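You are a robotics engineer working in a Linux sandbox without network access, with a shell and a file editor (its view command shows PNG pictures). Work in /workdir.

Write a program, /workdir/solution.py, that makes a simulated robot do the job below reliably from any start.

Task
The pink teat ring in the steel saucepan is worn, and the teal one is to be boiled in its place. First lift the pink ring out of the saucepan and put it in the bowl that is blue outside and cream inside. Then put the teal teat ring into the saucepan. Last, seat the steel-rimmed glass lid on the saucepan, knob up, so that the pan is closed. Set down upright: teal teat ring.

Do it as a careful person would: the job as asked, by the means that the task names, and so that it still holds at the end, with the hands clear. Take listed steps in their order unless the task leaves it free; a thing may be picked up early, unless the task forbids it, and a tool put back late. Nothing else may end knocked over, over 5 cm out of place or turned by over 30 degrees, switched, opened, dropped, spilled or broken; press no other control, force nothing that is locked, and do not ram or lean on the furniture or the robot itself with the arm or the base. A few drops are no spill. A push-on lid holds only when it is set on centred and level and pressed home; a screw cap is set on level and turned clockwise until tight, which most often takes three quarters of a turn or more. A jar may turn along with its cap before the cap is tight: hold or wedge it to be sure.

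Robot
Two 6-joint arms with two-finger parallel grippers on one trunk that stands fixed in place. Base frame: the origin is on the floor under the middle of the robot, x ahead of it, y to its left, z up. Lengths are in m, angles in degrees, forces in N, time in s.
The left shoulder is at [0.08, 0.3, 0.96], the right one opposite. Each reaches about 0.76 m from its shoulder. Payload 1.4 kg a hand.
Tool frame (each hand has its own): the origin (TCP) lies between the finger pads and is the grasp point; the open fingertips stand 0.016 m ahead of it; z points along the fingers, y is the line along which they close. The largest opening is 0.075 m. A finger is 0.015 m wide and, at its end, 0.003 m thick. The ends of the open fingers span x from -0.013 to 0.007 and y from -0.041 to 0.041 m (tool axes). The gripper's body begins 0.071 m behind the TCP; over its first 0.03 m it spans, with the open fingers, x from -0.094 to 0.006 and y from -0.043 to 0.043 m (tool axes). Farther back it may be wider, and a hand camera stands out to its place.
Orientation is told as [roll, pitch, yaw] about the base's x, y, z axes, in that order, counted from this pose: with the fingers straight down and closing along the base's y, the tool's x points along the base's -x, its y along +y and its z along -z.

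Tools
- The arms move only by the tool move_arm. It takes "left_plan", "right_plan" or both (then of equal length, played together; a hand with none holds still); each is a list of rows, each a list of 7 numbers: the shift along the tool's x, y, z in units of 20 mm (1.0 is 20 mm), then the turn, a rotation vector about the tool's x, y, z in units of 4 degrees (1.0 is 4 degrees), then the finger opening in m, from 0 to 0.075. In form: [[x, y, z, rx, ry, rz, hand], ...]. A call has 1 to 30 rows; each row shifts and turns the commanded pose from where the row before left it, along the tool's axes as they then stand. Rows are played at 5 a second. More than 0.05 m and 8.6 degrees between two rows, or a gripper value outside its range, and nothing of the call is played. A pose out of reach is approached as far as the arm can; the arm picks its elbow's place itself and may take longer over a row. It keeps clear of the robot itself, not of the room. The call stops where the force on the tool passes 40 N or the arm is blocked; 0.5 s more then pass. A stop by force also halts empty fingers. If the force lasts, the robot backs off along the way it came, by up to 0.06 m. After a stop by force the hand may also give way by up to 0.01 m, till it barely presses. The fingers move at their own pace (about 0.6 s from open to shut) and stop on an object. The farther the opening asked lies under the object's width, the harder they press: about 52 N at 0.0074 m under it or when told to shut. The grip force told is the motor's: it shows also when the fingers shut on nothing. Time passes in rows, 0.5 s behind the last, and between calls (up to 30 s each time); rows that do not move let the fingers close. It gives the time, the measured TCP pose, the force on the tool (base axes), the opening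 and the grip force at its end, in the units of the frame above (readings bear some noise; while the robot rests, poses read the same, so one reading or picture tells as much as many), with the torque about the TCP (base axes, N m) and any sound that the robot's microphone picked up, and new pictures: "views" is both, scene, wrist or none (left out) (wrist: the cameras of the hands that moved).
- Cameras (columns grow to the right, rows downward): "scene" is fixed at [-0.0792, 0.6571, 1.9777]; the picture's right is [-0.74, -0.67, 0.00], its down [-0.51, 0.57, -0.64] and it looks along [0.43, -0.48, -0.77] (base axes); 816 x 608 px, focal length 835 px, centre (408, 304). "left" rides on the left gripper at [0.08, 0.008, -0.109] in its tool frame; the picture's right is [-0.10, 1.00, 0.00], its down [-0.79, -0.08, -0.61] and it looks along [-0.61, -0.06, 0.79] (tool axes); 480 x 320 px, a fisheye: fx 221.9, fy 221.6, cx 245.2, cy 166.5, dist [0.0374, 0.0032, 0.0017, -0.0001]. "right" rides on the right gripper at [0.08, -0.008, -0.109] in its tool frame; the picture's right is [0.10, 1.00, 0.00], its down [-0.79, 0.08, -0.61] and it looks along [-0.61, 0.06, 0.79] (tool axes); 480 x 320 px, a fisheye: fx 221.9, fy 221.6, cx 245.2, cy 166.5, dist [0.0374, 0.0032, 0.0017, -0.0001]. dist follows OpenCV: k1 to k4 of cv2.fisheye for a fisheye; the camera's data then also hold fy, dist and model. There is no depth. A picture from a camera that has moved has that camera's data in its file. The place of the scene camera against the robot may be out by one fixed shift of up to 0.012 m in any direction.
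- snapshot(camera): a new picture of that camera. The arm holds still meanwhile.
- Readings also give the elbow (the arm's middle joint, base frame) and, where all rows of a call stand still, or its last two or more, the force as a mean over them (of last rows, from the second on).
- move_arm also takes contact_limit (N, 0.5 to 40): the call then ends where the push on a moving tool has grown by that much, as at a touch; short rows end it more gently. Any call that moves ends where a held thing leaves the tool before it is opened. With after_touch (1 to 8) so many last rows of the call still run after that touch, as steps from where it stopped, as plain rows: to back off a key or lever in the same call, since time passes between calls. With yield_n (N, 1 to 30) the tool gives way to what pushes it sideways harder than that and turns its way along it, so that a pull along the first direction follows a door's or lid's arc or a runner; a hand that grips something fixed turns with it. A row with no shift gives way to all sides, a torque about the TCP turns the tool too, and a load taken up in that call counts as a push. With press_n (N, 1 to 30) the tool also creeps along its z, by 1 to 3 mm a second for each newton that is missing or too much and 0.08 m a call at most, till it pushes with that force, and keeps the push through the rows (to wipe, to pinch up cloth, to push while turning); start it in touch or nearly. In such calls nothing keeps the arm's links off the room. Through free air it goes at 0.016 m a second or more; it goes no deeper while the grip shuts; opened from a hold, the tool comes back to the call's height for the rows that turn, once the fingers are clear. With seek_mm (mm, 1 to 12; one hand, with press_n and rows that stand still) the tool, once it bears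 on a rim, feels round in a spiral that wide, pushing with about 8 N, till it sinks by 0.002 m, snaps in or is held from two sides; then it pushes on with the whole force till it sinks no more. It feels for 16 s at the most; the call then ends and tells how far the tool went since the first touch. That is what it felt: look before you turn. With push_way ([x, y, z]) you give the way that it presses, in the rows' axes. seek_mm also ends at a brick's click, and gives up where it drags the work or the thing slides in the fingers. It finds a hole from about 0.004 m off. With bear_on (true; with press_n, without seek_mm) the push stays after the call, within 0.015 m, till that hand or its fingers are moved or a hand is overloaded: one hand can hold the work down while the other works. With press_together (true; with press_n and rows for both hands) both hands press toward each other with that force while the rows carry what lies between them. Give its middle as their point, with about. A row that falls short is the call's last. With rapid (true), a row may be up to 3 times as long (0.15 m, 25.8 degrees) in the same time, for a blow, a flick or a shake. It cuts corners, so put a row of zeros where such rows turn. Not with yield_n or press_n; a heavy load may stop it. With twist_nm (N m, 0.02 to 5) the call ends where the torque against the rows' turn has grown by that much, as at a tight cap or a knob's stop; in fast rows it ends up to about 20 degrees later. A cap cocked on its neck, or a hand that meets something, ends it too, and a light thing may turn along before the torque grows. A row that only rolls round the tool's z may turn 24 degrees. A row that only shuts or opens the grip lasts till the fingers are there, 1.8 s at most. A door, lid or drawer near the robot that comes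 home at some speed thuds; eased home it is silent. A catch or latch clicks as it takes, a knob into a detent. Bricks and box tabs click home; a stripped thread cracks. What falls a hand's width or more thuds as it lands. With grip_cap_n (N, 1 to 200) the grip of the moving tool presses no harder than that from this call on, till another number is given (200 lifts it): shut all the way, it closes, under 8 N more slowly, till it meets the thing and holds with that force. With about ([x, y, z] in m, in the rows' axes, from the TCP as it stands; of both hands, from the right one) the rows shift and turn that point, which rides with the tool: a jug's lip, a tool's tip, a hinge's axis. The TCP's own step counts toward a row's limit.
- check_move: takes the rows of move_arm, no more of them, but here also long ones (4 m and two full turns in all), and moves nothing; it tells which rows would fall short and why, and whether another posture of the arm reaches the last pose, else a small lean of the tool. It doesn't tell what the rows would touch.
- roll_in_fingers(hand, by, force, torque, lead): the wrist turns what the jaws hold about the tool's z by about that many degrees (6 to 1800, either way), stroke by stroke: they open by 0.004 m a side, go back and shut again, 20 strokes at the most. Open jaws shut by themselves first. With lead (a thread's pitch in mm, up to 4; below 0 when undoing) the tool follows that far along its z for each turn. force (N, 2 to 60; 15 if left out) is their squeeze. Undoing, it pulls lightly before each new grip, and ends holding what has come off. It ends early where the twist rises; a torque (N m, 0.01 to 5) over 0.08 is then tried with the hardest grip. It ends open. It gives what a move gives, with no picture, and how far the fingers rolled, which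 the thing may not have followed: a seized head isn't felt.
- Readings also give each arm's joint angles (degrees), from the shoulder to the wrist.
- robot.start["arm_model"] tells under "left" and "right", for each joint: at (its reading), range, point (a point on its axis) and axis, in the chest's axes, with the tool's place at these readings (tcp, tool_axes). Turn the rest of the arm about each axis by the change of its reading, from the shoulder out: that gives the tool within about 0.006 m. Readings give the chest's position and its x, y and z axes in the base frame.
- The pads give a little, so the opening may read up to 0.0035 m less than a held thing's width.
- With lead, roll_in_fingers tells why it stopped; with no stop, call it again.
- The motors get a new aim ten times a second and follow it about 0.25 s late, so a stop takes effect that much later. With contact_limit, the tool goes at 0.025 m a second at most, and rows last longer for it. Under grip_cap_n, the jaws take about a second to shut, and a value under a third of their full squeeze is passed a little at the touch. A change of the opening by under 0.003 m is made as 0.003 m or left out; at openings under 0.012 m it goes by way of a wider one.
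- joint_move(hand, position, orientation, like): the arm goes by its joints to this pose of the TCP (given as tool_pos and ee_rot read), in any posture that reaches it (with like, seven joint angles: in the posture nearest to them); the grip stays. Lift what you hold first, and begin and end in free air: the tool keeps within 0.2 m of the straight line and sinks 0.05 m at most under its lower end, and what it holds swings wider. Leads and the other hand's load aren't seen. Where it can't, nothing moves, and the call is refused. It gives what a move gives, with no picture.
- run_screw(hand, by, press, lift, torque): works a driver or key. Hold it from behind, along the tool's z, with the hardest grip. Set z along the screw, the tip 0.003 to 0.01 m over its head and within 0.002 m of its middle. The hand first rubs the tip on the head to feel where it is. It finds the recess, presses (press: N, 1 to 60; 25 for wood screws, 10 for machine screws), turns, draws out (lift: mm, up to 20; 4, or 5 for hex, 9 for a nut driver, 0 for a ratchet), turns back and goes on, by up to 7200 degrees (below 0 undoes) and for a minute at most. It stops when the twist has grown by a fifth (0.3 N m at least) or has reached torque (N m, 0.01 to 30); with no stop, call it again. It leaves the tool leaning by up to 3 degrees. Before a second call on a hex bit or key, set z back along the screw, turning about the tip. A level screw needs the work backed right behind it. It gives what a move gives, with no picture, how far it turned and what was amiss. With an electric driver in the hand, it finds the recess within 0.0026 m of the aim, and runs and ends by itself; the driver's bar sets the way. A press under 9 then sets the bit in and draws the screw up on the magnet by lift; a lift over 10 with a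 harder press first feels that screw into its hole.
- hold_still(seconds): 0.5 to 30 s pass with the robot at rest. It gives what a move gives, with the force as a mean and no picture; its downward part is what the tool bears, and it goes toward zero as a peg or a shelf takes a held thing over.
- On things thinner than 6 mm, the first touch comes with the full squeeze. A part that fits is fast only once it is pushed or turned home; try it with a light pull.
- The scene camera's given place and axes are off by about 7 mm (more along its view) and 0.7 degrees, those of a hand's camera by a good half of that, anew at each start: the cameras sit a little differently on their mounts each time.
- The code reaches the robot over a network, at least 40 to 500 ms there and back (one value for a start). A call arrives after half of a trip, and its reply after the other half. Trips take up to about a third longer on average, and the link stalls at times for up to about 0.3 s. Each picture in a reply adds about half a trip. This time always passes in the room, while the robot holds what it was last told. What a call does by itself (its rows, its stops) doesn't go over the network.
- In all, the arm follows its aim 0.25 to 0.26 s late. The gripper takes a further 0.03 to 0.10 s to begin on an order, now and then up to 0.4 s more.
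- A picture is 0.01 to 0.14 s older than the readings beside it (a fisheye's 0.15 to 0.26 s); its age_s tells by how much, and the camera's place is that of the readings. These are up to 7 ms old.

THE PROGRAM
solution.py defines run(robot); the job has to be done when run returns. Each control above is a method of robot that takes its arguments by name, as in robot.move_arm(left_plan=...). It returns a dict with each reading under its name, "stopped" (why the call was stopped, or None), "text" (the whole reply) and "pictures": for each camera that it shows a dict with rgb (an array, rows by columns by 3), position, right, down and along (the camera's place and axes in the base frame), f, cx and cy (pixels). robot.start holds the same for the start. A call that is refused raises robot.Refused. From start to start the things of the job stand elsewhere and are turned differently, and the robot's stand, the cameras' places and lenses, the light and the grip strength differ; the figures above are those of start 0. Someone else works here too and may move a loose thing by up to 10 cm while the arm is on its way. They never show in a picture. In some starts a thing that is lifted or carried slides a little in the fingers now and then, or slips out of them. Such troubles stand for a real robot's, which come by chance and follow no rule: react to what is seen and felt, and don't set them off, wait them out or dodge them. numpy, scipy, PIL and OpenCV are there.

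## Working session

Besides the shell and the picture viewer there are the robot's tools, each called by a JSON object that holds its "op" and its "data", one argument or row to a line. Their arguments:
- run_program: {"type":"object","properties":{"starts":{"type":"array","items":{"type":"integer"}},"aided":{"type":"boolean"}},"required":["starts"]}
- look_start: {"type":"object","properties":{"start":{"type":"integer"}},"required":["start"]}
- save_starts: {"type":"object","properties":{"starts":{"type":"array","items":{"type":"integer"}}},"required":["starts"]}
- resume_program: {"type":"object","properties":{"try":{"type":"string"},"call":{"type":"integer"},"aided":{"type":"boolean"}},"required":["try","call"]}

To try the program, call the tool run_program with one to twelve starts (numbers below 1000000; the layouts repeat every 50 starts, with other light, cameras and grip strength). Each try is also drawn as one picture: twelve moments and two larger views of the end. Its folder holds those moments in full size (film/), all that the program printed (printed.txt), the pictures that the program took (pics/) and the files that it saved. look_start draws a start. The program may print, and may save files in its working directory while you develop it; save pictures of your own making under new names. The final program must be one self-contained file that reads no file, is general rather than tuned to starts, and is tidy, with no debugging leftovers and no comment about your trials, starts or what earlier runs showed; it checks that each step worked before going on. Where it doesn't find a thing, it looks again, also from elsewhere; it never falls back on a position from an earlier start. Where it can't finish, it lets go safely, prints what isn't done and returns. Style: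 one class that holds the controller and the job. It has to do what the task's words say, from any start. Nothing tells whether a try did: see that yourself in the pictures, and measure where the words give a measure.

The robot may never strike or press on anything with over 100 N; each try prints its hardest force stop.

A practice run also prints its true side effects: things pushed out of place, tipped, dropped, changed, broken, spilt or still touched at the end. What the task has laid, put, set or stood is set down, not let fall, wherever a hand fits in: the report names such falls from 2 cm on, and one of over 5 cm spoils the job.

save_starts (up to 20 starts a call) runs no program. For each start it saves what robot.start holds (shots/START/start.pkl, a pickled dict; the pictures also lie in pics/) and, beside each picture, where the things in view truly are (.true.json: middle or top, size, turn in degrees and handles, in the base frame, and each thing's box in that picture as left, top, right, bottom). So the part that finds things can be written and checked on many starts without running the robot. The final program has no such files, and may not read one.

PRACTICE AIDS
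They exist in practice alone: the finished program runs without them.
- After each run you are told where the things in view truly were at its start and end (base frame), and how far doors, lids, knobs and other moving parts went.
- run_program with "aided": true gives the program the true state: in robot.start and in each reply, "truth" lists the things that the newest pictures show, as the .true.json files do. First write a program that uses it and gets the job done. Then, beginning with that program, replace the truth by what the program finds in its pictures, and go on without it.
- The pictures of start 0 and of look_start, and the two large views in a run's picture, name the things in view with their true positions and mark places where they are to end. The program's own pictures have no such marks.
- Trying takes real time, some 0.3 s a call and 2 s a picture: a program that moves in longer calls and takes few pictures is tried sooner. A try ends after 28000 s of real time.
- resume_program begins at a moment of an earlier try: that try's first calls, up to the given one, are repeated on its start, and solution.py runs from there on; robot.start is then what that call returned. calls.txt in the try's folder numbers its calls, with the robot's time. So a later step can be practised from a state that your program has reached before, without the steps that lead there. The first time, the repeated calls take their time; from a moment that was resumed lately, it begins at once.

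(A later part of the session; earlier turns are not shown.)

{"op": "run_program", "data": {
  "starts": [100,101,102,103,104,106,107,110,111,114,117,134],
  "aided": true
}}

```text
start 100: the program ran to its end; ended at 14 s after 9 calls; force stops 0; side effects: none; picture: runs/006_start100/film.png
truly, at the start (base frame, m): teat ring middle [0.55, 0.08, 0.881], turned -90.0 degrees; cereal bowl middle [0.507, -0.217, 0.884], turned 0.0 degrees; teat ring middle [0.802, 0.216, 0.876], turned -11.0 degrees; saucepan middle [0.633, 0.08, 0.899], turned 0.0 degrees; saucepan lid middle [0.62, 0.315, 0.879], turned -136.0 degrees; top drawer middle [0.599, 0.247, 0.706], slid to 0.0 (shut 0.0, open 0.38); kitchen scale tare button middle [0.682, -0.329, 0.869], slid to -0.0 (shut 0.0, open 0.002); teat cover middle [0.687, 0.633, 0.875], turned -90.0 degrees; pan cupboard left door middle [0.419, -0.236, 0.454], turned to 0.0 degrees (shut 0.0, open 100.0)
truly, at the end (base frame, m): teat ring middle [0.55, 0.08, 0.881], turned -90.0 degrees; cereal bowl middle [0.507, -0.217, 0.884], turned 0.0 degrees; teat ring middle [0.802, 0.216, 0.876], turned -11.0 degrees; saucepan middle [0.633, 0.08, 0.899], turned 0.0 degrees; saucepan lid middle [0.62, 0.315, 0.879], turned -136.0 degrees; kitchen scale tare button middle [0.682, -0.329, 0.869], slid to -0.0 (shut 0.0, open 0.002)
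truly, parts that move: top drawer slides from 0 (shut) to 380 (open) mm: 0 at the start, 0 to 0 on the way, 0 at the end; kitchen scale tare button slides from 0 (shut) to 2 (open) mm: -0 at the start, -0 to -0 on the way, -0 at the end; pan cupboard left door turns from 0 (shut) to 100 (open) degrees: 0 at the start, 0 to 0 on the way, 0 at the end
left t 1.6 n 5 cmd [0.398 0.299 1.005] err [ 1.6 -1.4  1.5] rot [-0.  -0.4 -0.1] F [-5.5, -0.6, -3.5] gap 0.0749 0.0 None
right t 3.0 n 4 cmd [ 0.305 -0.3    1.004] err [-1.1  1.1 -2.5] rot [-0.   0.6  0.1] F [-1.8, -1.0, -1.6] gap 0.0749 0.1 None
left t 4.5 n 5 cmd [0.26 0.33 1.05] err [ 0.6 -1.2  1. ] rot [ 0.1  0.3 -0. ] F [1.0, 0.1, 3.5] gap 0.0749 0.0 None
right t 6.2 n 5 cmd [ 0.26 -0.33  1.05] err [-0.2  0.6  0.4] rot [-0.1  0.2 -0. ] F [2.4, -1.4, 4.4] gap 0.0749 0.0 None
left t 8.5 n 7 cmd [0.4  0.25 1.15] err [-2.2 -0.1 -3.2] rot [-0.1  0.8  0.4] F [-2.1, 1.2, -3.8] gap 0.0749 0.0 None
left t 10.1 n 1 cmd [0.4  0.25 1.15] err [-2.   0.  -3.2] rot [0.  0.7 0.2] F [-1.2, 0.0, -1.9] gap 0.035 0.0 None
right t 12.4 n 7 cmd [ 0.4  -0.25  1.15] err [-2.9  0.  -1.2] rot [ 0.2  0.5 -0.3] F [-2.0, -0.9, -2.4] gap 0.0749 0.0 None
right t 13.8 n 1 cmd [ 0.4  -0.25  1.15] err [-3.   0.2 -1.1] rot [ 0.2  0.5 -0.3] F [-2.1, -0.7, -2.1] gap 0.035 0.1 None

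start 101: the program ran to its end; ended at 17 s after 9 calls; force stops 0; side effects: none; picture: runs/006_start101/film.png
truly, at the start (base frame, m): teat ring middle [0.5, -0.02, 0.881], turned -90.0 degrees; cereal bowl middle [0.448, -0.312, 0.884], turned 78.0 degrees; teat ring middle [0.676, 0.262, 0.876], turned -87.0 degrees; saucepan middle [0.583, -0.02, 0.899], turned 0.0 degrees; saucepan lid middle [0.483, 0.284, 0.879], turned -41.0 degrees; top drawer middle [0.549, 0.147, 0.706], slid to 0.0 (shut 0.0, open 0.38); teat cover middle [0.637, 0.533, 0.875], turned -90.0 degrees; kitchen scale tare button middle [0.632, -0.429, 0.869], slid to -0.0 (shut 0.0, open 0.002); kitchen scale middle [0.715, -0.37, 0.859], turned -87.0 degrees; spare teat cover middle [0.8, 0.2, 0.875], turned -90.0 degrees; pan cupboard left door middle [0.369, -0.336, 0.454], turned to 0.0 degrees (shut 0.0, open 100.0)
truly, at the end (base frame, m): teat ring middle [0.5, -0.02, 0.881], turned -90.0 degrees; cereal bowl middle [0.448, -0.312, 0.884], turned 78.0 degrees; teat ring middle [0.676, 0.262, 0.876], turned -87.0 degrees; saucepan middle [0.583, -0.02, 0.899], turned 0.0 degrees; saucepan lid middle [0.483, 0.284, 0.879], turned -41.0 degrees; kitchen scale tare button middle [0.632, -0.429, 0.869], slid to -0.0 (shut 0.0, open 0.002); kitchen scale middle [0.715, -0.37, 0.859], turned -87.0 degrees
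truly, parts that move: top drawer slides from 0 (shut) to 380 (open) mm: 0 at the start, 0 to 0 on the way, 0 at the end; kitchen scale tare button slides from 0 (shut) to 2 (open) mm: -0 at the start, -0 to -0 on the way, -0 at the end; pan cupboard left door turns from 0 (shut) to 100 (open) degrees: 0 at the start, 0 to 0 on the way, 0 at the end
left t 1.5 n 4 cmd [0.398 0.3   1.006] err [ 1.3 -0.3 -0.2] rot [-0.  -0.3 -0. ] F [-2.6, -0.5, -3.2] gap 0.075 0.1 None
right t 3.2 n 4 cmd [ 0.308 -0.3    1.004] err [-0.4  0.8 -2.4] rot [-0.   0.7  0.1] F [-5.2, -0.6, -3.8] gap 0.075 0.0 None
left t 5.2 n 5 cmd [0.26 0.33 1.05] err [ 1.9 -4.7  0.6] rot [-0.1  0.4 -0.4] F [3.2, -2.0, 3.9] gap 0.075 0.1 None
right t 7.0 n 5 cmd [ 0.26 -0.33  1.05] err [-0.8  1.2 -0.2] rot [-0.1  0.3  0.2] F [2.9, 1.2, 4.2] gap 0.075 0.0 None
left t 10.1 n 7 cmd [0.4  0.25 1.15] err [-2.9  0.5 -6.5] rot [-0.3  0.9  0.5] F [-1.6, 1.4, -2.9] gap 0.075 0.0 None
left t 11.9 n 1 cmd [0.4  0.25 1.15] err [-1.4  0.2 -4.6] rot [-0.3  0.4  0.4] F [0.2, 0.9, 0.2] gap 0.035 0.1 None
right t 14.6 n 7 cmd [ 0.4  -0.25  1.15] err [-5.6  0.7 -2.8] rot [ 0.1  0.6 -0.5] F [-1.5, -0.5, -2.6] gap 0.075 0.1 None
right t 16.5 n 1 cmd [ 0.4  -0.25  1.15] err [-3.7  1.1 -0.9] rot [ 0.1  0.4 -0.3] F [-1.2, -0.6, -2.9] gap 0.035 0.1 None

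start 102: the program ran to its end; ended at 13 s after 9 calls; force stops 0; side effects: none; picture: runs/006_start102/film.png
truly, at the start (base frame, m): teat ring middle [0.5, 0.08, 0.881], turned -90.0 degrees; cereal bowl middle [0.471, -0.2, 0.884], turned -7.0 degrees; teat ring middle [0.698, 0.275, 0.876], turned -25.0 degrees; saucepan middle [0.583, 0.08, 0.899], turned 0.0 degrees; saucepan lid middle [0.527, 0.292, 0.879], turned -76.0 degrees; top drawer middle [0.549, 0.247, 0.706], slid to 0.0 (shut 0.0, open 0.38); spare teat cover middle [0.8, 0.3, 0.875], turned -90.0 degrees; teat cover middle [0.637, 0.633, 0.875], turned -90.0 degrees; kitchen scale middle [0.715, -0.27, 0.859], turned -87.0 degrees; middle drawer middle [0.539, 0.247, 0.478], slid to 0.0 (shut 0.0, open 0.38); pan cupboard left door middle [0.369, -0.236, 0.454], turned to 0.0 degrees (shut 0.0, open 100.0)
truly, at the end (base frame, m): teat ring middle [0.5, 0.08, 0.881], turned -90.0 degrees; cereal bowl middle [0.471, -0.2, 0.884], turned -7.0 degrees; teat ring middle [0.698, 0.275, 0.876], turned -25.0 degrees; saucepan middle [0.583, 0.08, 0.899], turned 0.0 degrees; saucepan lid middle [0.527, 0.292, 0.879], turned -76.0 degrees; kitchen scale tare button middle [0.632, -0.329, 0.869], slid to -0.0 (shut 0.0, open 0.002); kitchen scale middle [0.715, -0.27, 0.859], turned -87.0 degrees
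truly, parts that move: top drawer slides from 0 (shut) to 380 (open) mm: 0 at the start, 0 to 0 on the way, 0 at the end; middle drawer slides from 0 (shut) to 380 (open) mm: 0 at the start, 0 to 0 on the way, 0 at the end; pan cupboard left door turns from 0 (shut) to 100 (open) degrees: 0 at the start, 0 to 0 on the way, 0 at the end; kitchen scale tare button slides from 0 (shut) to 2 (open) mm: -0 at the start, -0 to -0 on the way, -0 at the end
left t 1.4 n 4 cmd [0.397 0.3   1.004] err [-0.6 -0.2 -4.1] rot [ 0.   0.3 -0.1] F [-2.0, 0.2, -1.5] gap 0.0749 0.1 None
right t 2.7 n 4 cmd [ 0.306 -0.3    1.004] err [ 0.3  0.  -3.4] rot [-0.1  0.6  0.1] F [-1.0, -0.1, -1.8] gap 0.0749 0.0 None
left t 4.3 n 5 cmd [0.26 0.33 1.05] err [0.5 2.6 0.7] rot [ 0.2 -0.4  0.3] F [1.4, -0.5, 2.4] gap 0.0749 0.0 None
right t 5.8 n 5 cmd [ 0.26 -0.33  1.05] err [-0.3 -0.1 -0.9] rot [-0.1  0.3 -0.1] F [3.5, 1.2, 3.6] gap 0.0749 0.2 None
left t 8.1 n 7 cmd [0.4  0.25 1.15] err [-1.9  2.6 -2. ] rot [-0.1  0.5  0.2] F [-2.1, 1.4, -3.5] gap 0.0749 0.0 None
left t 9.5 n 1 cmd [0.4  0.25 1.15] err [-1.9  2.6 -1.9] rot [-0.2  0.5  0.2] F [-1.8, 0.6, -2.4] gap 0.0349 0.1 None
right t 11.7 n 7 cmd [ 0.4  -0.25  1.15] err [-3.3 -0.9 -1.5] rot [ 0.2  0.5 -0.2] F [-1.6, -1.3, -3.3] gap 0.0749 0.0 None
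right t 13.1 n 1 cmd [ 0.4  -0.25  1.15] err [-3.2 -0.9 -1.6] rot [ 0.2  0.5 -0.2] F [-1.3, -0.5, -1.0] gap 0.0349 0.1 None

start 103: the program ran to its end; ended at 14 s after 9 calls; force stops 0; side effects: none; picture: runs/006_start103/film.png
truly, at the start (base frame, m): teat ring middle [0.5, 0.08, 0.881], turned -90.0 degrees; cereal bowl middle [0.447, -0.253, 0.884], turned 177.0 degrees; teat ring middle [0.704, 0.226, 0.876], turned 159.0 degrees; saucepan middle [0.583, 0.08, 0.899], turned 0.0 degrees; saucepan lid middle [0.449, 0.336, 0.879], turned -51.0 degrees; top drawer middle [0.549, 0.247, 0.706], slid to 0.0 (shut 0.0, open 0.38); kitchen scale tare button middle [0.632, -0.329, 0.869], slid to -0.0 (shut 0.0, open 0.002); kitchen scale middle [0.715, -0.27, 0.859], turned -87.0 degrees; pan cupboard left door middle [0.369, -0.236, 0.454], turned to 0.0 degrees (shut 0.0, open 100.0)
truly, at the end (base frame, m): teat ring middle [0.5, 0.08, 0.881], turned -90.0 degrees; cereal bowl middle [0.447, -0.253, 0.884], turned 177.0 degrees; teat ring middle [0.704, 0.226, 0.876], turned 159.0 degrees; saucepan middle [0.583, 0.08, 0.899], turned 0.0 degrees; saucepan lid middle [0.449, 0.336, 0.879], turned -51.0 degrees; kitchen scale tare button middle [0.632, -0.329, 0.869], slid to -0.0 (shut 0.0, open 0.002); kitchen scale middle [0.715, -0.27, 0.859], turned -87.0 degrees
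truly, parts that move: top drawer slides from 0 (shut) to 380 (open) mm: 0 at the start, 0 to 0 on the way, 0 at the end; kitchen scale tare button slides from 0 (shut) to 2 (open) mm: -0 at the start, -0 to -0 on the way, -0 at the end; pan cupboard left door turns from 0 (shut) to 100 (open) degrees: 0 at the start, 0 to 0 on the way, 0 at the end
left t 1.4 n 4 cmd [0.306 0.3   1.004] err [-1.4  1.1 -3. ] rot [ 0.   0.6 -0. ] F [-1.5, -0.6, -3.2] gap 0.075 0.0 None
right t 2.9 n 4 cmd [ 0.306 -0.301  1.004] err [-0.3  0.2 -4.8] rot [-0.   0.8  0.1] F [-2.7, 0.1, -4.4] gap 0.075 0.0 None
left t 4.5 n 5 cmd [0.26 0.33 1.05] err [-1.4  0.1  1.5] rot [-0.1  0.2  0.1] F [3.1, -1.5, 4.2] gap 0.075 0.0 None
right t 6.2 n 5 cmd [ 0.26 -0.33  1.05] err [ 1.  -1.3 -0.1] rot [-0.3  0.  -0. ] F [1.5, 2.7, 1.9] gap 0.075 0.0 None
left t 8.7 n 7 cmd [0.4  0.25 1.15] err [-2.2  2.8 -3.5] rot [-0.1  0.9  0.2] F [-2.8, 0.4, -5.3] gap 0.075 0.1 None
left t 10.3 n 1 cmd [0.4  0.25 1.15] err [-1.5  2.3 -2.8] rot [-0.1  0.6  0.2] F [-0.5, 1.0, -1.8] gap 0.035 0.1 None
right t 12.7 n 7 cmd [ 0.4  -0.25  1.15] err [-6.6  0.3 -2.9] rot [ 0.4  0.9 -0.1] F [-2.0, -0.5, -2.7] gap 0.075 0.1 None
right t 14.2 n 1 cmd [ 0.4  -0.25  1.15] err [-5.7  0.9 -2.7] rot [ 0.1  0.6 -0.3] F [-2.1, -1.0, -2.6] gap 0.035 0.0 None

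start 104: the program ran to its end; ended at 15 s after 9 calls; force stops 0; side effects: none; picture: runs/006_start104/film.png
truly, at the start (base frame, m): teat ring middle [0.5, 0.03, 0.881], turned -90.0 degrees; cereal bowl middle [0.457, -0.201, 0.884], turned -62.0 degrees; teat ring middle [0.699, 0.263, 0.876], turned -115.0 degrees; saucepan middle [0.583, 0.03, 0.899], turned 0.0 degrees; saucepan lid middle [0.47, 0.368, 0.879], turned -48.0 degrees; top drawer middle [0.549, 0.197, 0.706], slid to 0.0 (shut 0.0, open 0.38); kitchen scale tare button middle [0.632, -0.379, 0.869], slid to -0.0 (shut 0.0, open 0.002); kitchen scale middle [0.715, -0.32, 0.859], turned -87.0 degrees; teat cover middle [0.637, 0.583, 0.875], turned -90.0 degrees; pan cupboard left door middle [0.369, -0.286, 0.454], turned to 0.0 degrees (shut 0.0, open 100.0)
truly, at the end (base frame, m): teat ring middle [0.5, 0.03, 0.881], turned -90.0 degrees; cereal bowl middle [0.457, -0.201, 0.884], turned -62.0 degrees; teat ring middle [0.699, 0.263, 0.876], turned -115.0 degrees; saucepan middle [0.583, 0.03, 0.899], turned 0.0 degrees; saucepan lid middle [0.47, 0.368, 0.879], turned -48.0 degrees; kitchen scale tare button middle [0.632, -0.379, 0.869], slid to -0.0 (shut 0.0, open 0.002); kitchen scale middle [0.715, -0.32, 0.859], turned -87.0 degrees
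truly, parts that move: top drawer slides from 0 (shut) to 380 (open) mm: 0 at the start, 0 to 0 on the way, 0 at the end; kitchen scale tare button slides from 0 (shut) to 2 (open) mm: -0 at the start, -0 to -0 on the way, -0 at the end; pan cupboard left door turns from 0 (shut) to 100 (open) degrees: 0 at the start, 0 to 0 on the way, 0 at the end
left t 1.4 n 4 cmd [0.306 0.303 1.005] err [-0.9 -0.1 -3.5] rot [ 0.   0.6 -0. ] F [-0.5, -0.4, -3.1] gap 0.0749 0.0 None
right t 2.9 n 4 cmd [ 0.305 -0.301  1.004] err [-1.9 -0.4 -4.2] rot [ 0.   0.8 -0.1] F [-0.1, 0.8, -3.4] gap 0.0749 0.1 None
left t 4.6 n 5 cmd [0.26 0.33 1.05] err [-0.4 -0.1  0.4] rot [0.  0.4 0.1] F [1.9, -0.7, 3.5] gap 0.0749 0.1 None
right t 6.3 n 5 cmd [ 0.26 -0.33  1.05] err [0.2 0.5 0.1] rot [-0.2  0.  -0.2] F [1.9, 1.3, 2.0] gap 0.0749 0.0 None
left t 8.9 n 7 cmd [0.4  0.25 1.15] err [-2.8  1.5 -3.1] rot [-0.2  0.8  0.3] F [0.1, 1.1, 0.7] gap 0.0749 0.0 None
left t 10.4 n 1 cmd [0.4  0.25 1.15] err [-1.5  1.3 -1.6] rot [-0.3  0.4  0.3] F [-0.5, -0.3, -1.3] gap 0.035 0.0 None
right t 12.8 n 7 cmd [ 0.4  -0.25  1.15] err [-4.  -2.1 -2.7] rot [ 0.1  0.7 -0.6] F [-2.5, -1.3, -2.8] gap 0.0749 0.1 None
right t 14.4 n 1 cmd [ 0.4  -0.25  1.15] err [-4.4 -1.3 -2.6] rot [ 0.1  0.7 -0.4] F [-0.9, -1.4, -2.1] gap 0.035 0.0 None

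start 106: the program ran to its end; ended at 14 s after 9 calls; force stops 0; side effects: none; picture: runs/006_start106/film.png
truly, at the start (base frame, m): teat ring middle [0.5, 0.08, 0.881], turned -90.0 degrees; cereal bowl middle [0.419, -0.235, 0.884], turned 16.0 degrees; teat ring middle [0.699, 0.328, 0.876], turned -87.0 degrees; saucepan middle [0.583, 0.08, 0.899], turned 0.0 degrees; saucepan lid middle [0.467, 0.425, 0.879], turned 163.0 degrees; kitchen scale tare button middle [0.632, -0.329, 0.869], slid to -0.0 (shut 0.0, open 0.002); top drawer middle [0.549, 0.247, 0.706], slid to 0.0 (shut 0.0, open 0.38); kitchen scale middle [0.715, -0.27, 0.859], turned -87.0 degrees; spare teat cover middle [0.8, 0.3, 0.875], turned -90.0 degrees; microwave door middle [0.668, -0.584, 0.991], turned to 0.0 degrees (shut 0.0, open 100.0); teat cover middle [0.637, 0.633, 0.875], turned -90.0 degrees; middle drawer middle [0.539, 0.247, 0.478], slid to 0.0 (shut 0.0, open 0.38); pan cupboard left door middle [0.369, -0.236, 0.454], turned to 0.0 degrees (shut 0.0, open 100.0)
truly, at the end (base frame, m): teat ring middle [0.5, 0.08, 0.881], turned -90.0 degrees; cereal bowl middle [0.419, -0.235, 0.884], turned 16.0 degrees; teat ring middle [0.699, 0.328, 0.876], turned -87.0 degrees; saucepan middle [0.583, 0.08, 0.899], turned 0.0 degrees; saucepan lid middle [0.467, 0.425, 0.879], turned 163.0 degrees; kitchen scale tare button middle [0.632, -0.329, 0.869], slid to -0.0 (shut 0.0, open 0.002); kitchen scale middle [0.715, -0.27, 0.859], turned -87.0 degrees
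truly, parts that move: kitchen scale tare button slides from 0 (shut) to 2 (open) mm: -0 at the start, -0 to -0 on the way, -0 at the end; top drawer slides from 0 (shut) to 380 (open) mm: 0 at the start, 0 to 0 on the way, 0 at the end; microwave door turns from 0 (shut) to 100 (open) degrees: 0 at the start, 0 to 0 on the way, 0 at the end; middle drawer slides from 0 (shut) to 380 (open) mm: 0 at the start, 0 to 0 on the way, 0 at the end; pan cupboard left door turns from 0 (shut) to 100 (open) degrees: 0 at the start, 0 to 0 on the way, 0 at the end
left t 1.6 n 4 cmd [0.399 0.298 1.007] err [ 5.7  0.  -0.6] rot [-0.  -1.7  0. ] F [-9.6, -0.2, -4.9] gap 0.0749 0.1 None
right t 3.1 n 4 cmd [ 0.4   -0.297  1.011] err [-0.8  0.4 -1.8] rot [ 0.1 -0.  -0.1] F [-3.5, -1.0, -3.0] gap 0.0749 0.0 None
left t 4.7 n 5 cmd [0.26 0.33 1.05] err [-1.4 -1.9 -0.4] rot [ 0.1  0.5 -0.1] F [3.1, -2.0, 3.9] gap 0.0749 0.1 None
right t 6.4 n 5 cmd [ 0.26 -0.33  1.05] err [-0.1 -0.9  1. ] rot [-0.3 -0.1 -0.4] F [0.7, 1.5, 0.8] gap 0.0749 0.1 None
left t 8.9 n 7 cmd [0.4  0.25 1.15] err [-3.3  2.2 -1.4] rot [0.2 0.7 0.5] F [-2.1, 0.6, -3.1] gap 0.0749 0.1 None
left t 10.4 n 1 cmd [0.4  0.25 1.15] err [-2.9  1.9 -0.9] rot [0.  0.5 0.2] F [-1.5, 0.0, -1.5] gap 0.035 0.0 None
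right t 12.8 n 7 cmd [ 0.4  -0.25  1.15] err [-4.  -1.4 -3.3] rot [ 0.1  0.7 -0.5] F [-1.4, -1.3, -1.9] gap 0.0749 0.0 None
right t 14.3 n 1 cmd [ 0.4  -0.25  1.15] err [-3.3 -1.8 -2. ] rot [-0.1  0.5 -0.3] F [-0.5, 0.1, -2.1] gap 0.035 0.0 None

start 107: the program ran to its end; ended at 18 s after 9 calls; force stops 0; side effects: none; picture: runs/006_start107/film.png
truly, at the start (base frame, m): teat ring middle [0.55, -0.02, 0.881], turned -90.0 degrees; cereal bowl middle [0.477, -0.294, 0.884], turned -128.0 degrees; teat ring middle [0.727, 0.206, 0.876], turned 3.0 degrees; saucepan middle [0.633, -0.02, 0.899], turned 0.0 degrees; saucepan lid middle [0.48, 0.235, 0.879], turned -111.0 degrees; top drawer middle [0.599, 0.147, 0.706], slid to 0.0 (shut 0.0, open 0.38); teat cover middle [0.687, 0.533, 0.875], turned -90.0 degrees; kitchen scale tare button middle [0.682, -0.429, 0.869], slid to -0.0 (shut 0.0, open 0.002); pan cupboard left door middle [0.419, -0.336, 0.454], turned to 0.0 degrees (shut 0.0, open 100.0)
truly, at the end (base frame, m): teat ring middle [0.55, -0.02, 0.881], turned -90.0 degrees; cereal bowl middle [0.477, -0.294, 0.884], turned -128.0 degrees; teat ring middle [0.727, 0.206, 0.876], turned 3.0 degrees; saucepan middle [0.633, -0.02, 0.899], turned 0.0 degrees; saucepan lid middle [0.48, 0.235, 0.879], turned -111.0 degrees; kitchen scale tare button middle [0.682, -0.429, 0.869], slid to -0.0 (shut 0.0, open 0.002)
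truly, parts that move: top drawer slides from 0 (shut) to 380 (open) mm: 0 at the start, 0 to 0 on the way, 0 at the end; kitchen scale tare button slides from 0 (shut) to 2 (open) mm: -0 at the start, -0 to -0 on the way, -0 at the end; pan cupboard left door turns from 0 (shut) to 100 (open) degrees: 0 at the start, 0 to 0 on the way, 0 at the end
left t 1.5 n 4 cmd [0.397 0.301 1.004] err [-2.6 -0.7 -7.4] rot [ 0.   0.9 -0. ] F [4.5, 0.2, 0.5] gap 0.075 0.0 None
right t 3.3 n 4 cmd [ 0.303 -0.3    1.004] err [ 0.3  0.8 -6.2] rot [ 0.1  0.6 -0. ] F [-1.8, -0.8, -3.2] gap 0.075 0.1 None
left t 5.3 n 5 cmd [0.26 0.33 1.05] err [2.3 1.5 2.4] rot [ 0.3 -0.5  0.2] F [0.7, -1.0, 3.6] gap 0.075 0.1 None
right t 7.4 n 5 cmd [ 0.26 -0.33  1.05] err [ 0.3 -0.1  0.1] rot [ 0.   0.1 -0. ] F [2.2, -0.9, 1.8] gap 0.075 0.0 None
left t 10.6 n 7 cmd [0.4  0.25 1.15] err [-4.1  0.6  0.1] rot [-0.2  0.9  0.4] F [-1.4, -0.5, -0.8] gap 0.075 0.0 None
left t 12.5 n 1 cmd [0.4  0.25 1.15] err [-2.8  0.4  1.4] rot [-0.2  0.3  0.3] F [0.6, 0.4, 1.2] gap 0.0351 0.1 None
right t 15.2 n 7 cmd [ 0.4  -0.25  1.15] err [-2.7  0.8 -3.9] rot [ 0.2  0.6 -0.3] F [-2.4, -1.7, -0.9] gap 0.075 0.1 None
right t 17.1 n 1 cmd [ 0.4  -0.25  1.15] err [-2.   0.8 -3.8] rot [ 0.1  0.6 -0.2] F [-2.4, 0.3, -2.7] gap 0.0351 0.0 None

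start 110: the program ran to its end; ended at 16 s after 9 calls; force stops 0; side effects: none; picture: runs/006_start110/film.png
truly, at the start (base frame, m): teat ring middle [0.5, 0.08, 0.881], turned -90.0 degrees; cereal bowl middle [0.403, -0.235, 0.884], turned 136.0 degrees; teat ring middle [0.637, 0.252, 0.876], turned -62.0 degrees; saucepan middle [0.583, 0.08, 0.899], turned 0.0 degrees; saucepan lid middle [0.411, 0.313, 0.879], turned 113.0 degrees; kitchen scale tare button middle [0.632, -0.329, 0.869], slid to -0.0 (shut 0.0, open 0.002); top drawer middle [0.549, 0.247, 0.706], slid to 0.0 (shut 0.0, open 0.38); kitchen scale middle [0.715, -0.27, 0.859], turned -87.0 degrees; microwave door middle [0.668, -0.584, 0.991], turned to 0.0 degrees (shut 0.0, open 100.0); pan cupboard left door middle [0.369, -0.236, 0.454], turned to 0.0 degrees (shut 0.0, open 100.0)
truly, at the end (base frame, m): teat ring middle [0.5, 0.08, 0.881], turned -90.0 degrees; cereal bowl middle [0.403, -0.235, 0.884], turned 136.0 degrees; teat ring middle [0.637, 0.252, 0.876], turned -62.0 degrees; saucepan middle [0.583, 0.08, 0.899], turned 0.0 degrees; saucepan lid middle [0.411, 0.313, 0.879], turned 113.0 degrees; kitchen scale tare button middle [0.632, -0.329, 0.869], slid to -0.0 (shut 0.0, open 0.002); kitchen scale middle [0.715, -0.27, 0.859], turned -87.0 degrees
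truly, parts that move: kitchen scale tare button slides from 0 (shut) to 2 (open) mm: -0 at the start, -0 to -0 on the way, -0 at the end; top drawer slides from 0 (shut) to 380 (open) mm: 0 at the start, 0 to 0 on the way, 0 at the end; microwave door turns from 0 (shut) to 100 (open) degrees: 0 at the start, 0 to 0 on the way, 0 at the end; pan cupboard left door turns from 0 (shut) to 100 (open) degrees: 0 at the start, 0 to 0 on the way, 0 at the end
left t 1.4 n 4 cmd [0.309 0.3   1.008] err [-1.8 -1.  -4.4] rot [0. 1. 0.] F [-3.0, 1.4, -3.6] gap 0.0749 0.0 None
right t 3.0 n 4 cmd [ 0.4   -0.296  1.014] err [-1.6 -0.6  0.3] rot [ 0.1 -0.  -0.2] F [-5.5, 1.3, -3.7] gap 0.0749 0.0 None
left t 4.8 n 5 cmd [0.26 0.33 1.05] err [-0.1 -0.7  0.8] rot [ 0.   0.4 -0.3] F [1.5, -0.2, 1.3] gap 0.0749 0.0 None
right t 6.5 n 5 cmd [ 0.26 -0.33  1.05] err [1.5 0.3 0.7] rot [ 0.   0.1 -0. ] F [3.5, -2.0, 4.9] gap 0.0749 0.1 None
left t 9.3 n 7 cmd [0.4  0.25 1.15] err [-2.4  3.4 -2.2] rot [-0.1  0.6  0.5] F [-1.0, 0.8, -1.6] gap 0.0749 0.1 None
left t 11.2 n 1 cmd [0.4  0.25 1.15] err [-2.4  2.8 -2. ] rot [-0.1  0.6  0.3] F [-1.1, 1.2, -1.7] gap 0.0351 0.1 None
right t 13.7 n 7 cmd [ 0.4  -0.25  1.15] err [-2.9 -1.9 -4.2] rot [ 0.1  0.9 -0.5] F [-2.0, -0.7, -2.5] gap 0.0749 0.1 None
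right t 15.4 n 1 cmd [ 0.4  -0.25  1.15] err [-1.3 -1.6 -2.5] rot [ 0.1  0.4 -0.1] F [0.6, -0.6, 0.4] gap 0.0351 0.1 None

start 111: the program ran to its end; ended at 14 s after 9 calls; force stops 0; side effects: none; picture: runs/006_start111/film.png
truly, at the start (base frame, m): teat ring middle [0.5, 0.03, 0.881], turned -90.0 degrees; cereal bowl middle [0.454, -0.205, 0.884], turned -157.0 degrees; teat ring middle [0.682, 0.248, 0.876], turned -84.0 degrees; saucepan middle [0.583, 0.03, 0.899], turned 0.0 degrees; saucepan lid middle [0.458, 0.267, 0.879], turned -143.0 degrees; top drawer middle [0.549, 0.197, 0.706], slid to 0.0 (shut 0.0, open 0.38); kitchen scale tare button middle [0.632, -0.379, 0.869], slid to -0.0 (shut 0.0, open 0.002); kitchen scale middle [0.715, -0.32, 0.859], turned -87.0 degrees; teat cover middle [0.637, 0.583, 0.875], turned -90.0 degrees; pan cupboard left door middle [0.369, -0.286, 0.454], turned to 0.0 degrees (shut 0.0, open 100.0)
truly, at the end (base frame, m): teat ring middle [0.5, 0.03, 0.881], turned -90.0 degrees; cereal bowl middle [0.454, -0.205, 0.884], turned -157.0 degrees; teat ring middle [0.682, 0.248, 0.876], turned -84.0 degrees; saucepan middle [0.583, 0.03, 0.899], turned 0.0 degrees; saucepan lid middle [0.458, 0.267, 0.879], turned -143.0 degrees; kitchen scale tare button middle [0.632, -0.379, 0.869], slid to -0.0 (shut 0.0, open 0.002); kitchen scale middle [0.715, -0.32, 0.859], turned -87.0 degrees
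truly, parts that move: top drawer slides from 0 (shut) to 380 (open) mm: 0 at the start, 0 to 0 on the way, 0 at the end; kitchen scale tare button slides from 0 (shut) to 2 (open) mm: -0 at the start, -0 to -0 on the way, -0 at the end; pan cupboard left door turns from 0 (shut) to 100 (open) degrees: 0 at the start, 0 to 0 on the way, 0 at the end
left t 1.4 n 4 cmd [0.305 0.3   1.005] err [-0.7 -1.1 -5. ] rot [ 0.   0.8 -0.1] F [0.6, 0.4, -3.3] gap 0.0749 0.1 None
right t 2.9 n 4 cmd [ 0.306 -0.301  1.004] err [-0.1 -0.7 -3.3] rot [ 0.   0.7 -0.2] F [-2.4, 0.3, -3.0] gap 0.0749 0.2 None
left t 4.5 n 5 cmd [0.26 0.33 1.05] err [ 0.7 -0.1  0.4] rot [ 0.2  0.2 -0.2] F [0.1, 0.4, -0.6] gap 0.0749 0.1 None
right t 6.2 n 5 cmd [ 0.26 -0.33  1.05] err [1.2 1.3 1.4] rot [-0.1  0.2 -0.1] F [1.1, 2.8, 3.6] gap 0.0749 0.1 None
left t 8.6 n 7 cmd [0.4  0.25 1.15] err [-1.9  1.9 -3.9] rot [-0.2  0.7  0.4] F [-2.6, 0.9, -3.4] gap 0.0749 0.1 None
left t 10.3 n 1 cmd [0.4  0.25 1.15] err [-1.7  1.  -3.6] rot [-0.2  0.6  0.3] F [-1.1, 0.8, -2.3] gap 0.0351 0.1 None
right t 12.7 n 7 cmd [ 0.4  -0.25  1.15] err [-2.8 -2.5 -1.8] rot [ 0.2  0.5 -0.4] F [-2.5, -0.3, -2.9] gap 0.0749 0.2 None
right t 14.2 n 1 cmd [ 0.4  -0.25  1.15] err [-1.9 -2.3 -1.3] rot [ 0.1  0.5 -0.4] F [-1.6, -1.1, -2.7] gap 0.0351 0.1 None

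start 114: the program ran to its end; ended at 15 s after 9 calls; force stops 0; side effects: none; picture: runs/006_start114/film.png
truly, at the start (base frame, m): teat ring middle [0.5, 0.03, 0.881], turned -90.0 degrees; cereal bowl middle [0.404, -0.194, 0.884], turned -144.0 degrees; teat ring middle [0.607, 0.184, 0.876], turned 157.0 degrees; saucepan middle [0.583, 0.03, 0.899], turned 0.0 degrees; saucepan lid middle [0.453, 0.355, 0.879], turned -10.0 degrees; kitchen scale tare button middle [0.632, -0.379, 0.869], slid to -0.0 (shut 0.0, open 0.002); kitchen scale middle [0.715, -0.32, 0.859], turned -87.0 degrees; top drawer middle [0.549, 0.197, 0.706], slid to 0.0 (shut 0.0, open 0.38); measuring jug middle [0.83, -0.197, 0.922], turned -90.0 degrees; microwave door middle [0.668, -0.634, 0.991], turned to 0.0 degrees (shut 0.0, open 100.0); teat cover middle [0.637, 0.583, 0.875], turned -90.0 degrees; pan cupboard left door middle [0.369, -0.286, 0.454], turned to 0.0 degrees (shut 0.0, open 100.0)
truly, at the end (base frame, m): teat ring middle [0.5, 0.03, 0.881], turned -90.0 degrees; cereal bowl middle [0.404, -0.194, 0.884], turned -144.0 degrees; teat ring middle [0.607, 0.184, 0.876], turned 157.0 degrees; saucepan middle [0.583, 0.03, 0.899], turned 0.0 degrees; saucepan lid middle [0.453, 0.355, 0.879], turned -10.0 degrees; kitchen scale tare button middle [0.632, -0.379, 0.869], slid to -0.0 (shut 0.0, open 0.002); kitchen scale middle [0.715, -0.32, 0.859], turned -87.0 degrees
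truly, parts that move: kitchen scale tare button slides from 0 (shut) to 2 (open) mm: -0 at the start, -0 to -0 on the way, -0 at the end; top drawer slides from 0 (shut) to 380 (open) mm: 0 at the start, 0 to 0 on the way, 0 at the end; microwave door turns from 0 (shut) to 100 (open) degrees: 0 at the start, 0 to 0 on the way, 0 at the end; pan cupboard left door turns from 0 (shut) to 100 (open) degrees: 0 at the start, 0 to 0 on the way, 0 at the end
left t 1.5 n 4 cmd [0.305 0.3   1.004] err [-3.  -0.3 -4.3] rot [ 0.   0.9 -0.1] F [-0.1, 0.7, -3.1] gap 0.0749 0.2 None
right t 2.6 n 4 cmd [ 0.498 -0.297  0.995] err [ -1.    0.1 -62. ] rot [ 0.1 -0.6  0. ] F [-9.6, -0.3, -2.1] gap 0.0749 0.0 None
left t 4.3 n 5 cmd [0.26 0.33 1.05] err [0.5 0.5 0.1] rot [0.2 0.2 0. ] F [2.2, -1.7, 2.7] gap 0.0749 0.1 None
right t 6.7 n 9 cmd [ 0.26 -0.33  1.05] err [  2.   -0.3 -65.1] rot [-0.1 -0.8 -0.2] F [2.7, 2.1, 2.4] gap 0.0749 0.1 None
left t 9.3 n 7 cmd [0.4  0.25 1.15] err [-2.1  0.1 -3.4] rot [-0.1  0.6  0.2] F [-3.3, 1.7, -3.2] gap 0.0749 0.0 None
left t 10.8 n 1 cmd [0.4  0.25 1.15] err [-2.2 -0.1 -3.3] rot [-0.   0.6  0.1] F [-0.9, 1.0, -2.2] gap 0.035 0.2 None
right t 13.2 n 7 cmd [ 0.4  -0.25  1.15] err [ -4.2   0.2 -69.3] rot [ 0.2  0.4 -0.4] F [-3.3, 0.1, -4.4] gap 0.0749 0.0 None
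right t 14.9 n 1 cmd [ 0.4  -0.25  1.15] err [ -4.1   0.  -69.2] rot [ 0.1  0.3 -0.2] F [-1.3, 0.8, -2.0] gap 0.035 0.0 None

start 117: the program ran to its end; ended at 16 s after 9 calls; force stops 0; side effects: none; picture: runs/006_start117/film.png
truly, at the start (base frame, m): teat ring middle [0.55, -0.02, 0.881], turned -90.0 degrees; cereal bowl middle [0.492, -0.274, 0.884], turned -97.0 degrees; teat ring middle [0.762, 0.122, 0.876], turned -16.0 degrees; saucepan middle [0.633, -0.02, 0.899], turned 0.0 degrees; saucepan lid middle [0.642, 0.286, 0.879], turned -6.0 degrees; top drawer middle [0.599, 0.147, 0.706], slid to 0.0 (shut 0.0, open 0.38); teat cover middle [0.687, 0.533, 0.875], turned -90.0 degrees; kitchen scale tare button middle [0.682, -0.429, 0.869], slid to -0.0 (shut 0.0, open 0.002); pan cupboard left door middle [0.419, -0.336, 0.454], turned to 0.0 degrees (shut 0.0, open 100.0)
truly, at the end (base frame, m): teat ring middle [0.55, -0.02, 0.881], turned -90.0 degrees; cereal bowl middle [0.492, -0.274, 0.884], turned -97.0 degrees; teat ring middle [0.762, 0.122, 0.876], turned -16.0 degrees; saucepan middle [0.633, -0.02, 0.899], turned 0.0 degrees; saucepan lid middle [0.642, 0.286, 0.879], turned -6.0 degrees; kitchen scale tare button middle [0.682, -0.429, 0.869], slid to -0.0 (shut 0.0, open 0.002)
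truly, parts that move: top drawer slides from 0 (shut) to 380 (open) mm: 0 at the start, 0 to 0 on the way, 0 at the end; kitchen scale tare button slides from 0 (shut) to 2 (open) mm: -0 at the start, -0 to -0 on the way, -0 at the end; pan cupboard left door turns from 0 (shut) to 100 (open) degrees: 0 at the start, 0 to 0 on the way, 0 at the end
left t 1.5 n 4 cmd [0.397 0.298 1.005] err [-1.2 -0.3  0.1] rot [-0.  -0.3 -0.1] F [-4.8, -0.4, -3.3] gap 0.075 0.0 None
right t 3.1 n 4 cmd [ 0.305 -0.302  1.004] err [-0.8  0.4 -5.3] rot [-0.   0.9  0.1] F [-2.4, -1.5, -4.3] gap 0.075 0.1 None
left t 4.9 n 5 cmd [0.26 0.33 1.05] err [1.  0.3 0.9] rot [ 0.3 -0.4  0.2] F [0.6, -0.5, 1.4] gap 0.075 0.1 None
right t 6.8 n 5 cmd [ 0.26 -0.33  1.05] err [ 0.9 -0.4  0.6] rot [-0.2  0.  -0.3] F [2.2, 2.4, 3.4] gap 0.075 0.1 None
left t 9.7 n 7 cmd [0.4  0.25 1.15] err [-3.1  1.  -5.8] rot [-0.3  0.6  0.1] F [-2.1, 0.7, -1.1] gap 0.075 0.0 None
left t 11.4 n 1 cmd [0.4  0.25 1.15] err [-2.   0.5 -4.5] rot [0.  0.5 0.1] F [-2.0, 1.8, -2.4] gap 0.0349 0.0 None
right t 14.0 n 7 cmd [ 0.4  -0.25  1.15] err [-4.5 -2.  -2.6] rot [-0.   0.7 -0.2] F [-1.8, -1.5, -3.2] gap 0.075 0.0 None
right t 15.8 n 1 cmd [ 0.4  -0.25  1.15] err [-3.  -1.7 -1.1] rot [ 0.   0.5 -0.2] F [-2.2, -0.2, -2.8] gap 0.0349 0.0 None

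start 134: the program ran to its end; ended at 16 s after 9 calls; force stops 0; side effects: none; picture: runs/006_start134/film.png
truly, at the start (base frame, m): teat ring middle [0.55, 0.03, 0.881], turned -90.0 degrees; cereal bowl middle [0.437, -0.182, 0.884], turned -167.0 degrees; teat ring middle [0.757, 0.166, 0.876], turned 146.0 degrees; saucepan middle [0.633, 0.03, 0.899], turned 0.0 degrees; saucepan lid middle [0.547, 0.318, 0.879], turned 1.0 degrees; top drawer middle [0.599, 0.197, 0.706], slid to 0.0 (shut 0.0, open 0.38); kitchen scale tare button middle [0.682, -0.379, 0.869], slid to -0.0 (shut 0.0, open 0.002); teat cover middle [0.687, 0.583, 0.875], turned -90.0 degrees; pan cupboard left door middle [0.419, -0.286, 0.454], turned to 0.0 degrees (shut 0.0, open 100.0)
truly, at the end (base frame, m): teat ring middle [0.55, 0.03, 0.881], turned -90.0 degrees; cereal bowl middle [0.437, -0.182, 0.884], turned -167.0 degrees; teat ring middle [0.757, 0.166, 0.876], turned 146.0 degrees; saucepan middle [0.633, 0.03, 0.899], turned 0.0 degrees; saucepan lid middle [0.547, 0.318, 0.879], turned 1.0 degrees; kitchen scale tare button middle [0.682, -0.379, 0.869], slid to -0.0 (shut 0.0, open 0.002)
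truly, parts that move: top drawer slides from 0 (shut) to 380 (open) mm: 0 at the start, 0 to 0 on the way, 0 at the end; kitchen scale tare button slides from 0 (shut) to 2 (open) mm: -0 at the start, -0 to -0 on the way, -0 at the end; pan cupboard left door turns from 0 (shut) to 100 (open) degrees: 0 at the start, 0 to 0 on the way, 0 at the end
left t 1.5 n 4 cmd [0.398 0.302 1.006] err [-1.4  1.  -0.5] rot [-0.  -0.3 -0. ] F [-4.7, -0.8, -2.9] gap 0.075 0.1 None
right t 3.1 n 4 cmd [ 0.307 -0.3    1.005] err [-1.2  1.1 -4.1] rot [-0.   0.7  0.1] F [-1.9, 0.0, -2.6] gap 0.075 0.0 None
left t 5.0 n 5 cmd [0.26 0.33 1.05] err [ 0.2 -1.7 -0.3] rot [0.4 0.2 0.1] F [2.3, 0.2, 4.1] gap 0.075 0.0 None
right t 6.8 n 5 cmd [ 0.26 -0.33  1.05] err [-0.6  0.6  0.8] rot [-0.   0.3 -0.1] F [1.8, -0.2, 1.1] gap 0.075 0.1 None
left t 9.8 n 7 cmd [0.4  0.25 1.15] err [-4.8  1.  -0.2] rot [0.1 0.5 0.2] F [-4.9, 0.7, -5.7] gap 0.075 0.0 None
left t 11.5 n 1 cmd [0.4  0.25 1.15] err [-4.9  0.6  0. ] rot [-0.   0.4  0.2] F [-2.2, 0.6, -1.7] gap 0.0349 0.0 None
right t 14.1 n 7 cmd [ 0.4  -0.25  1.15] err [-2.7  0.8 -2.5] rot [ 0.2  0.4 -0.2] F [0.9, -0.2, 1.5] gap 0.075 0.0 None
right t 15.9 n 1 cmd [ 0.4  -0.25  1.15] err [-2.8  2.1 -2.3] rot [-0.1  0.3 -0.3] F [0.0, 0.1, -0.4] gap 0.0349 0.0 None
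```

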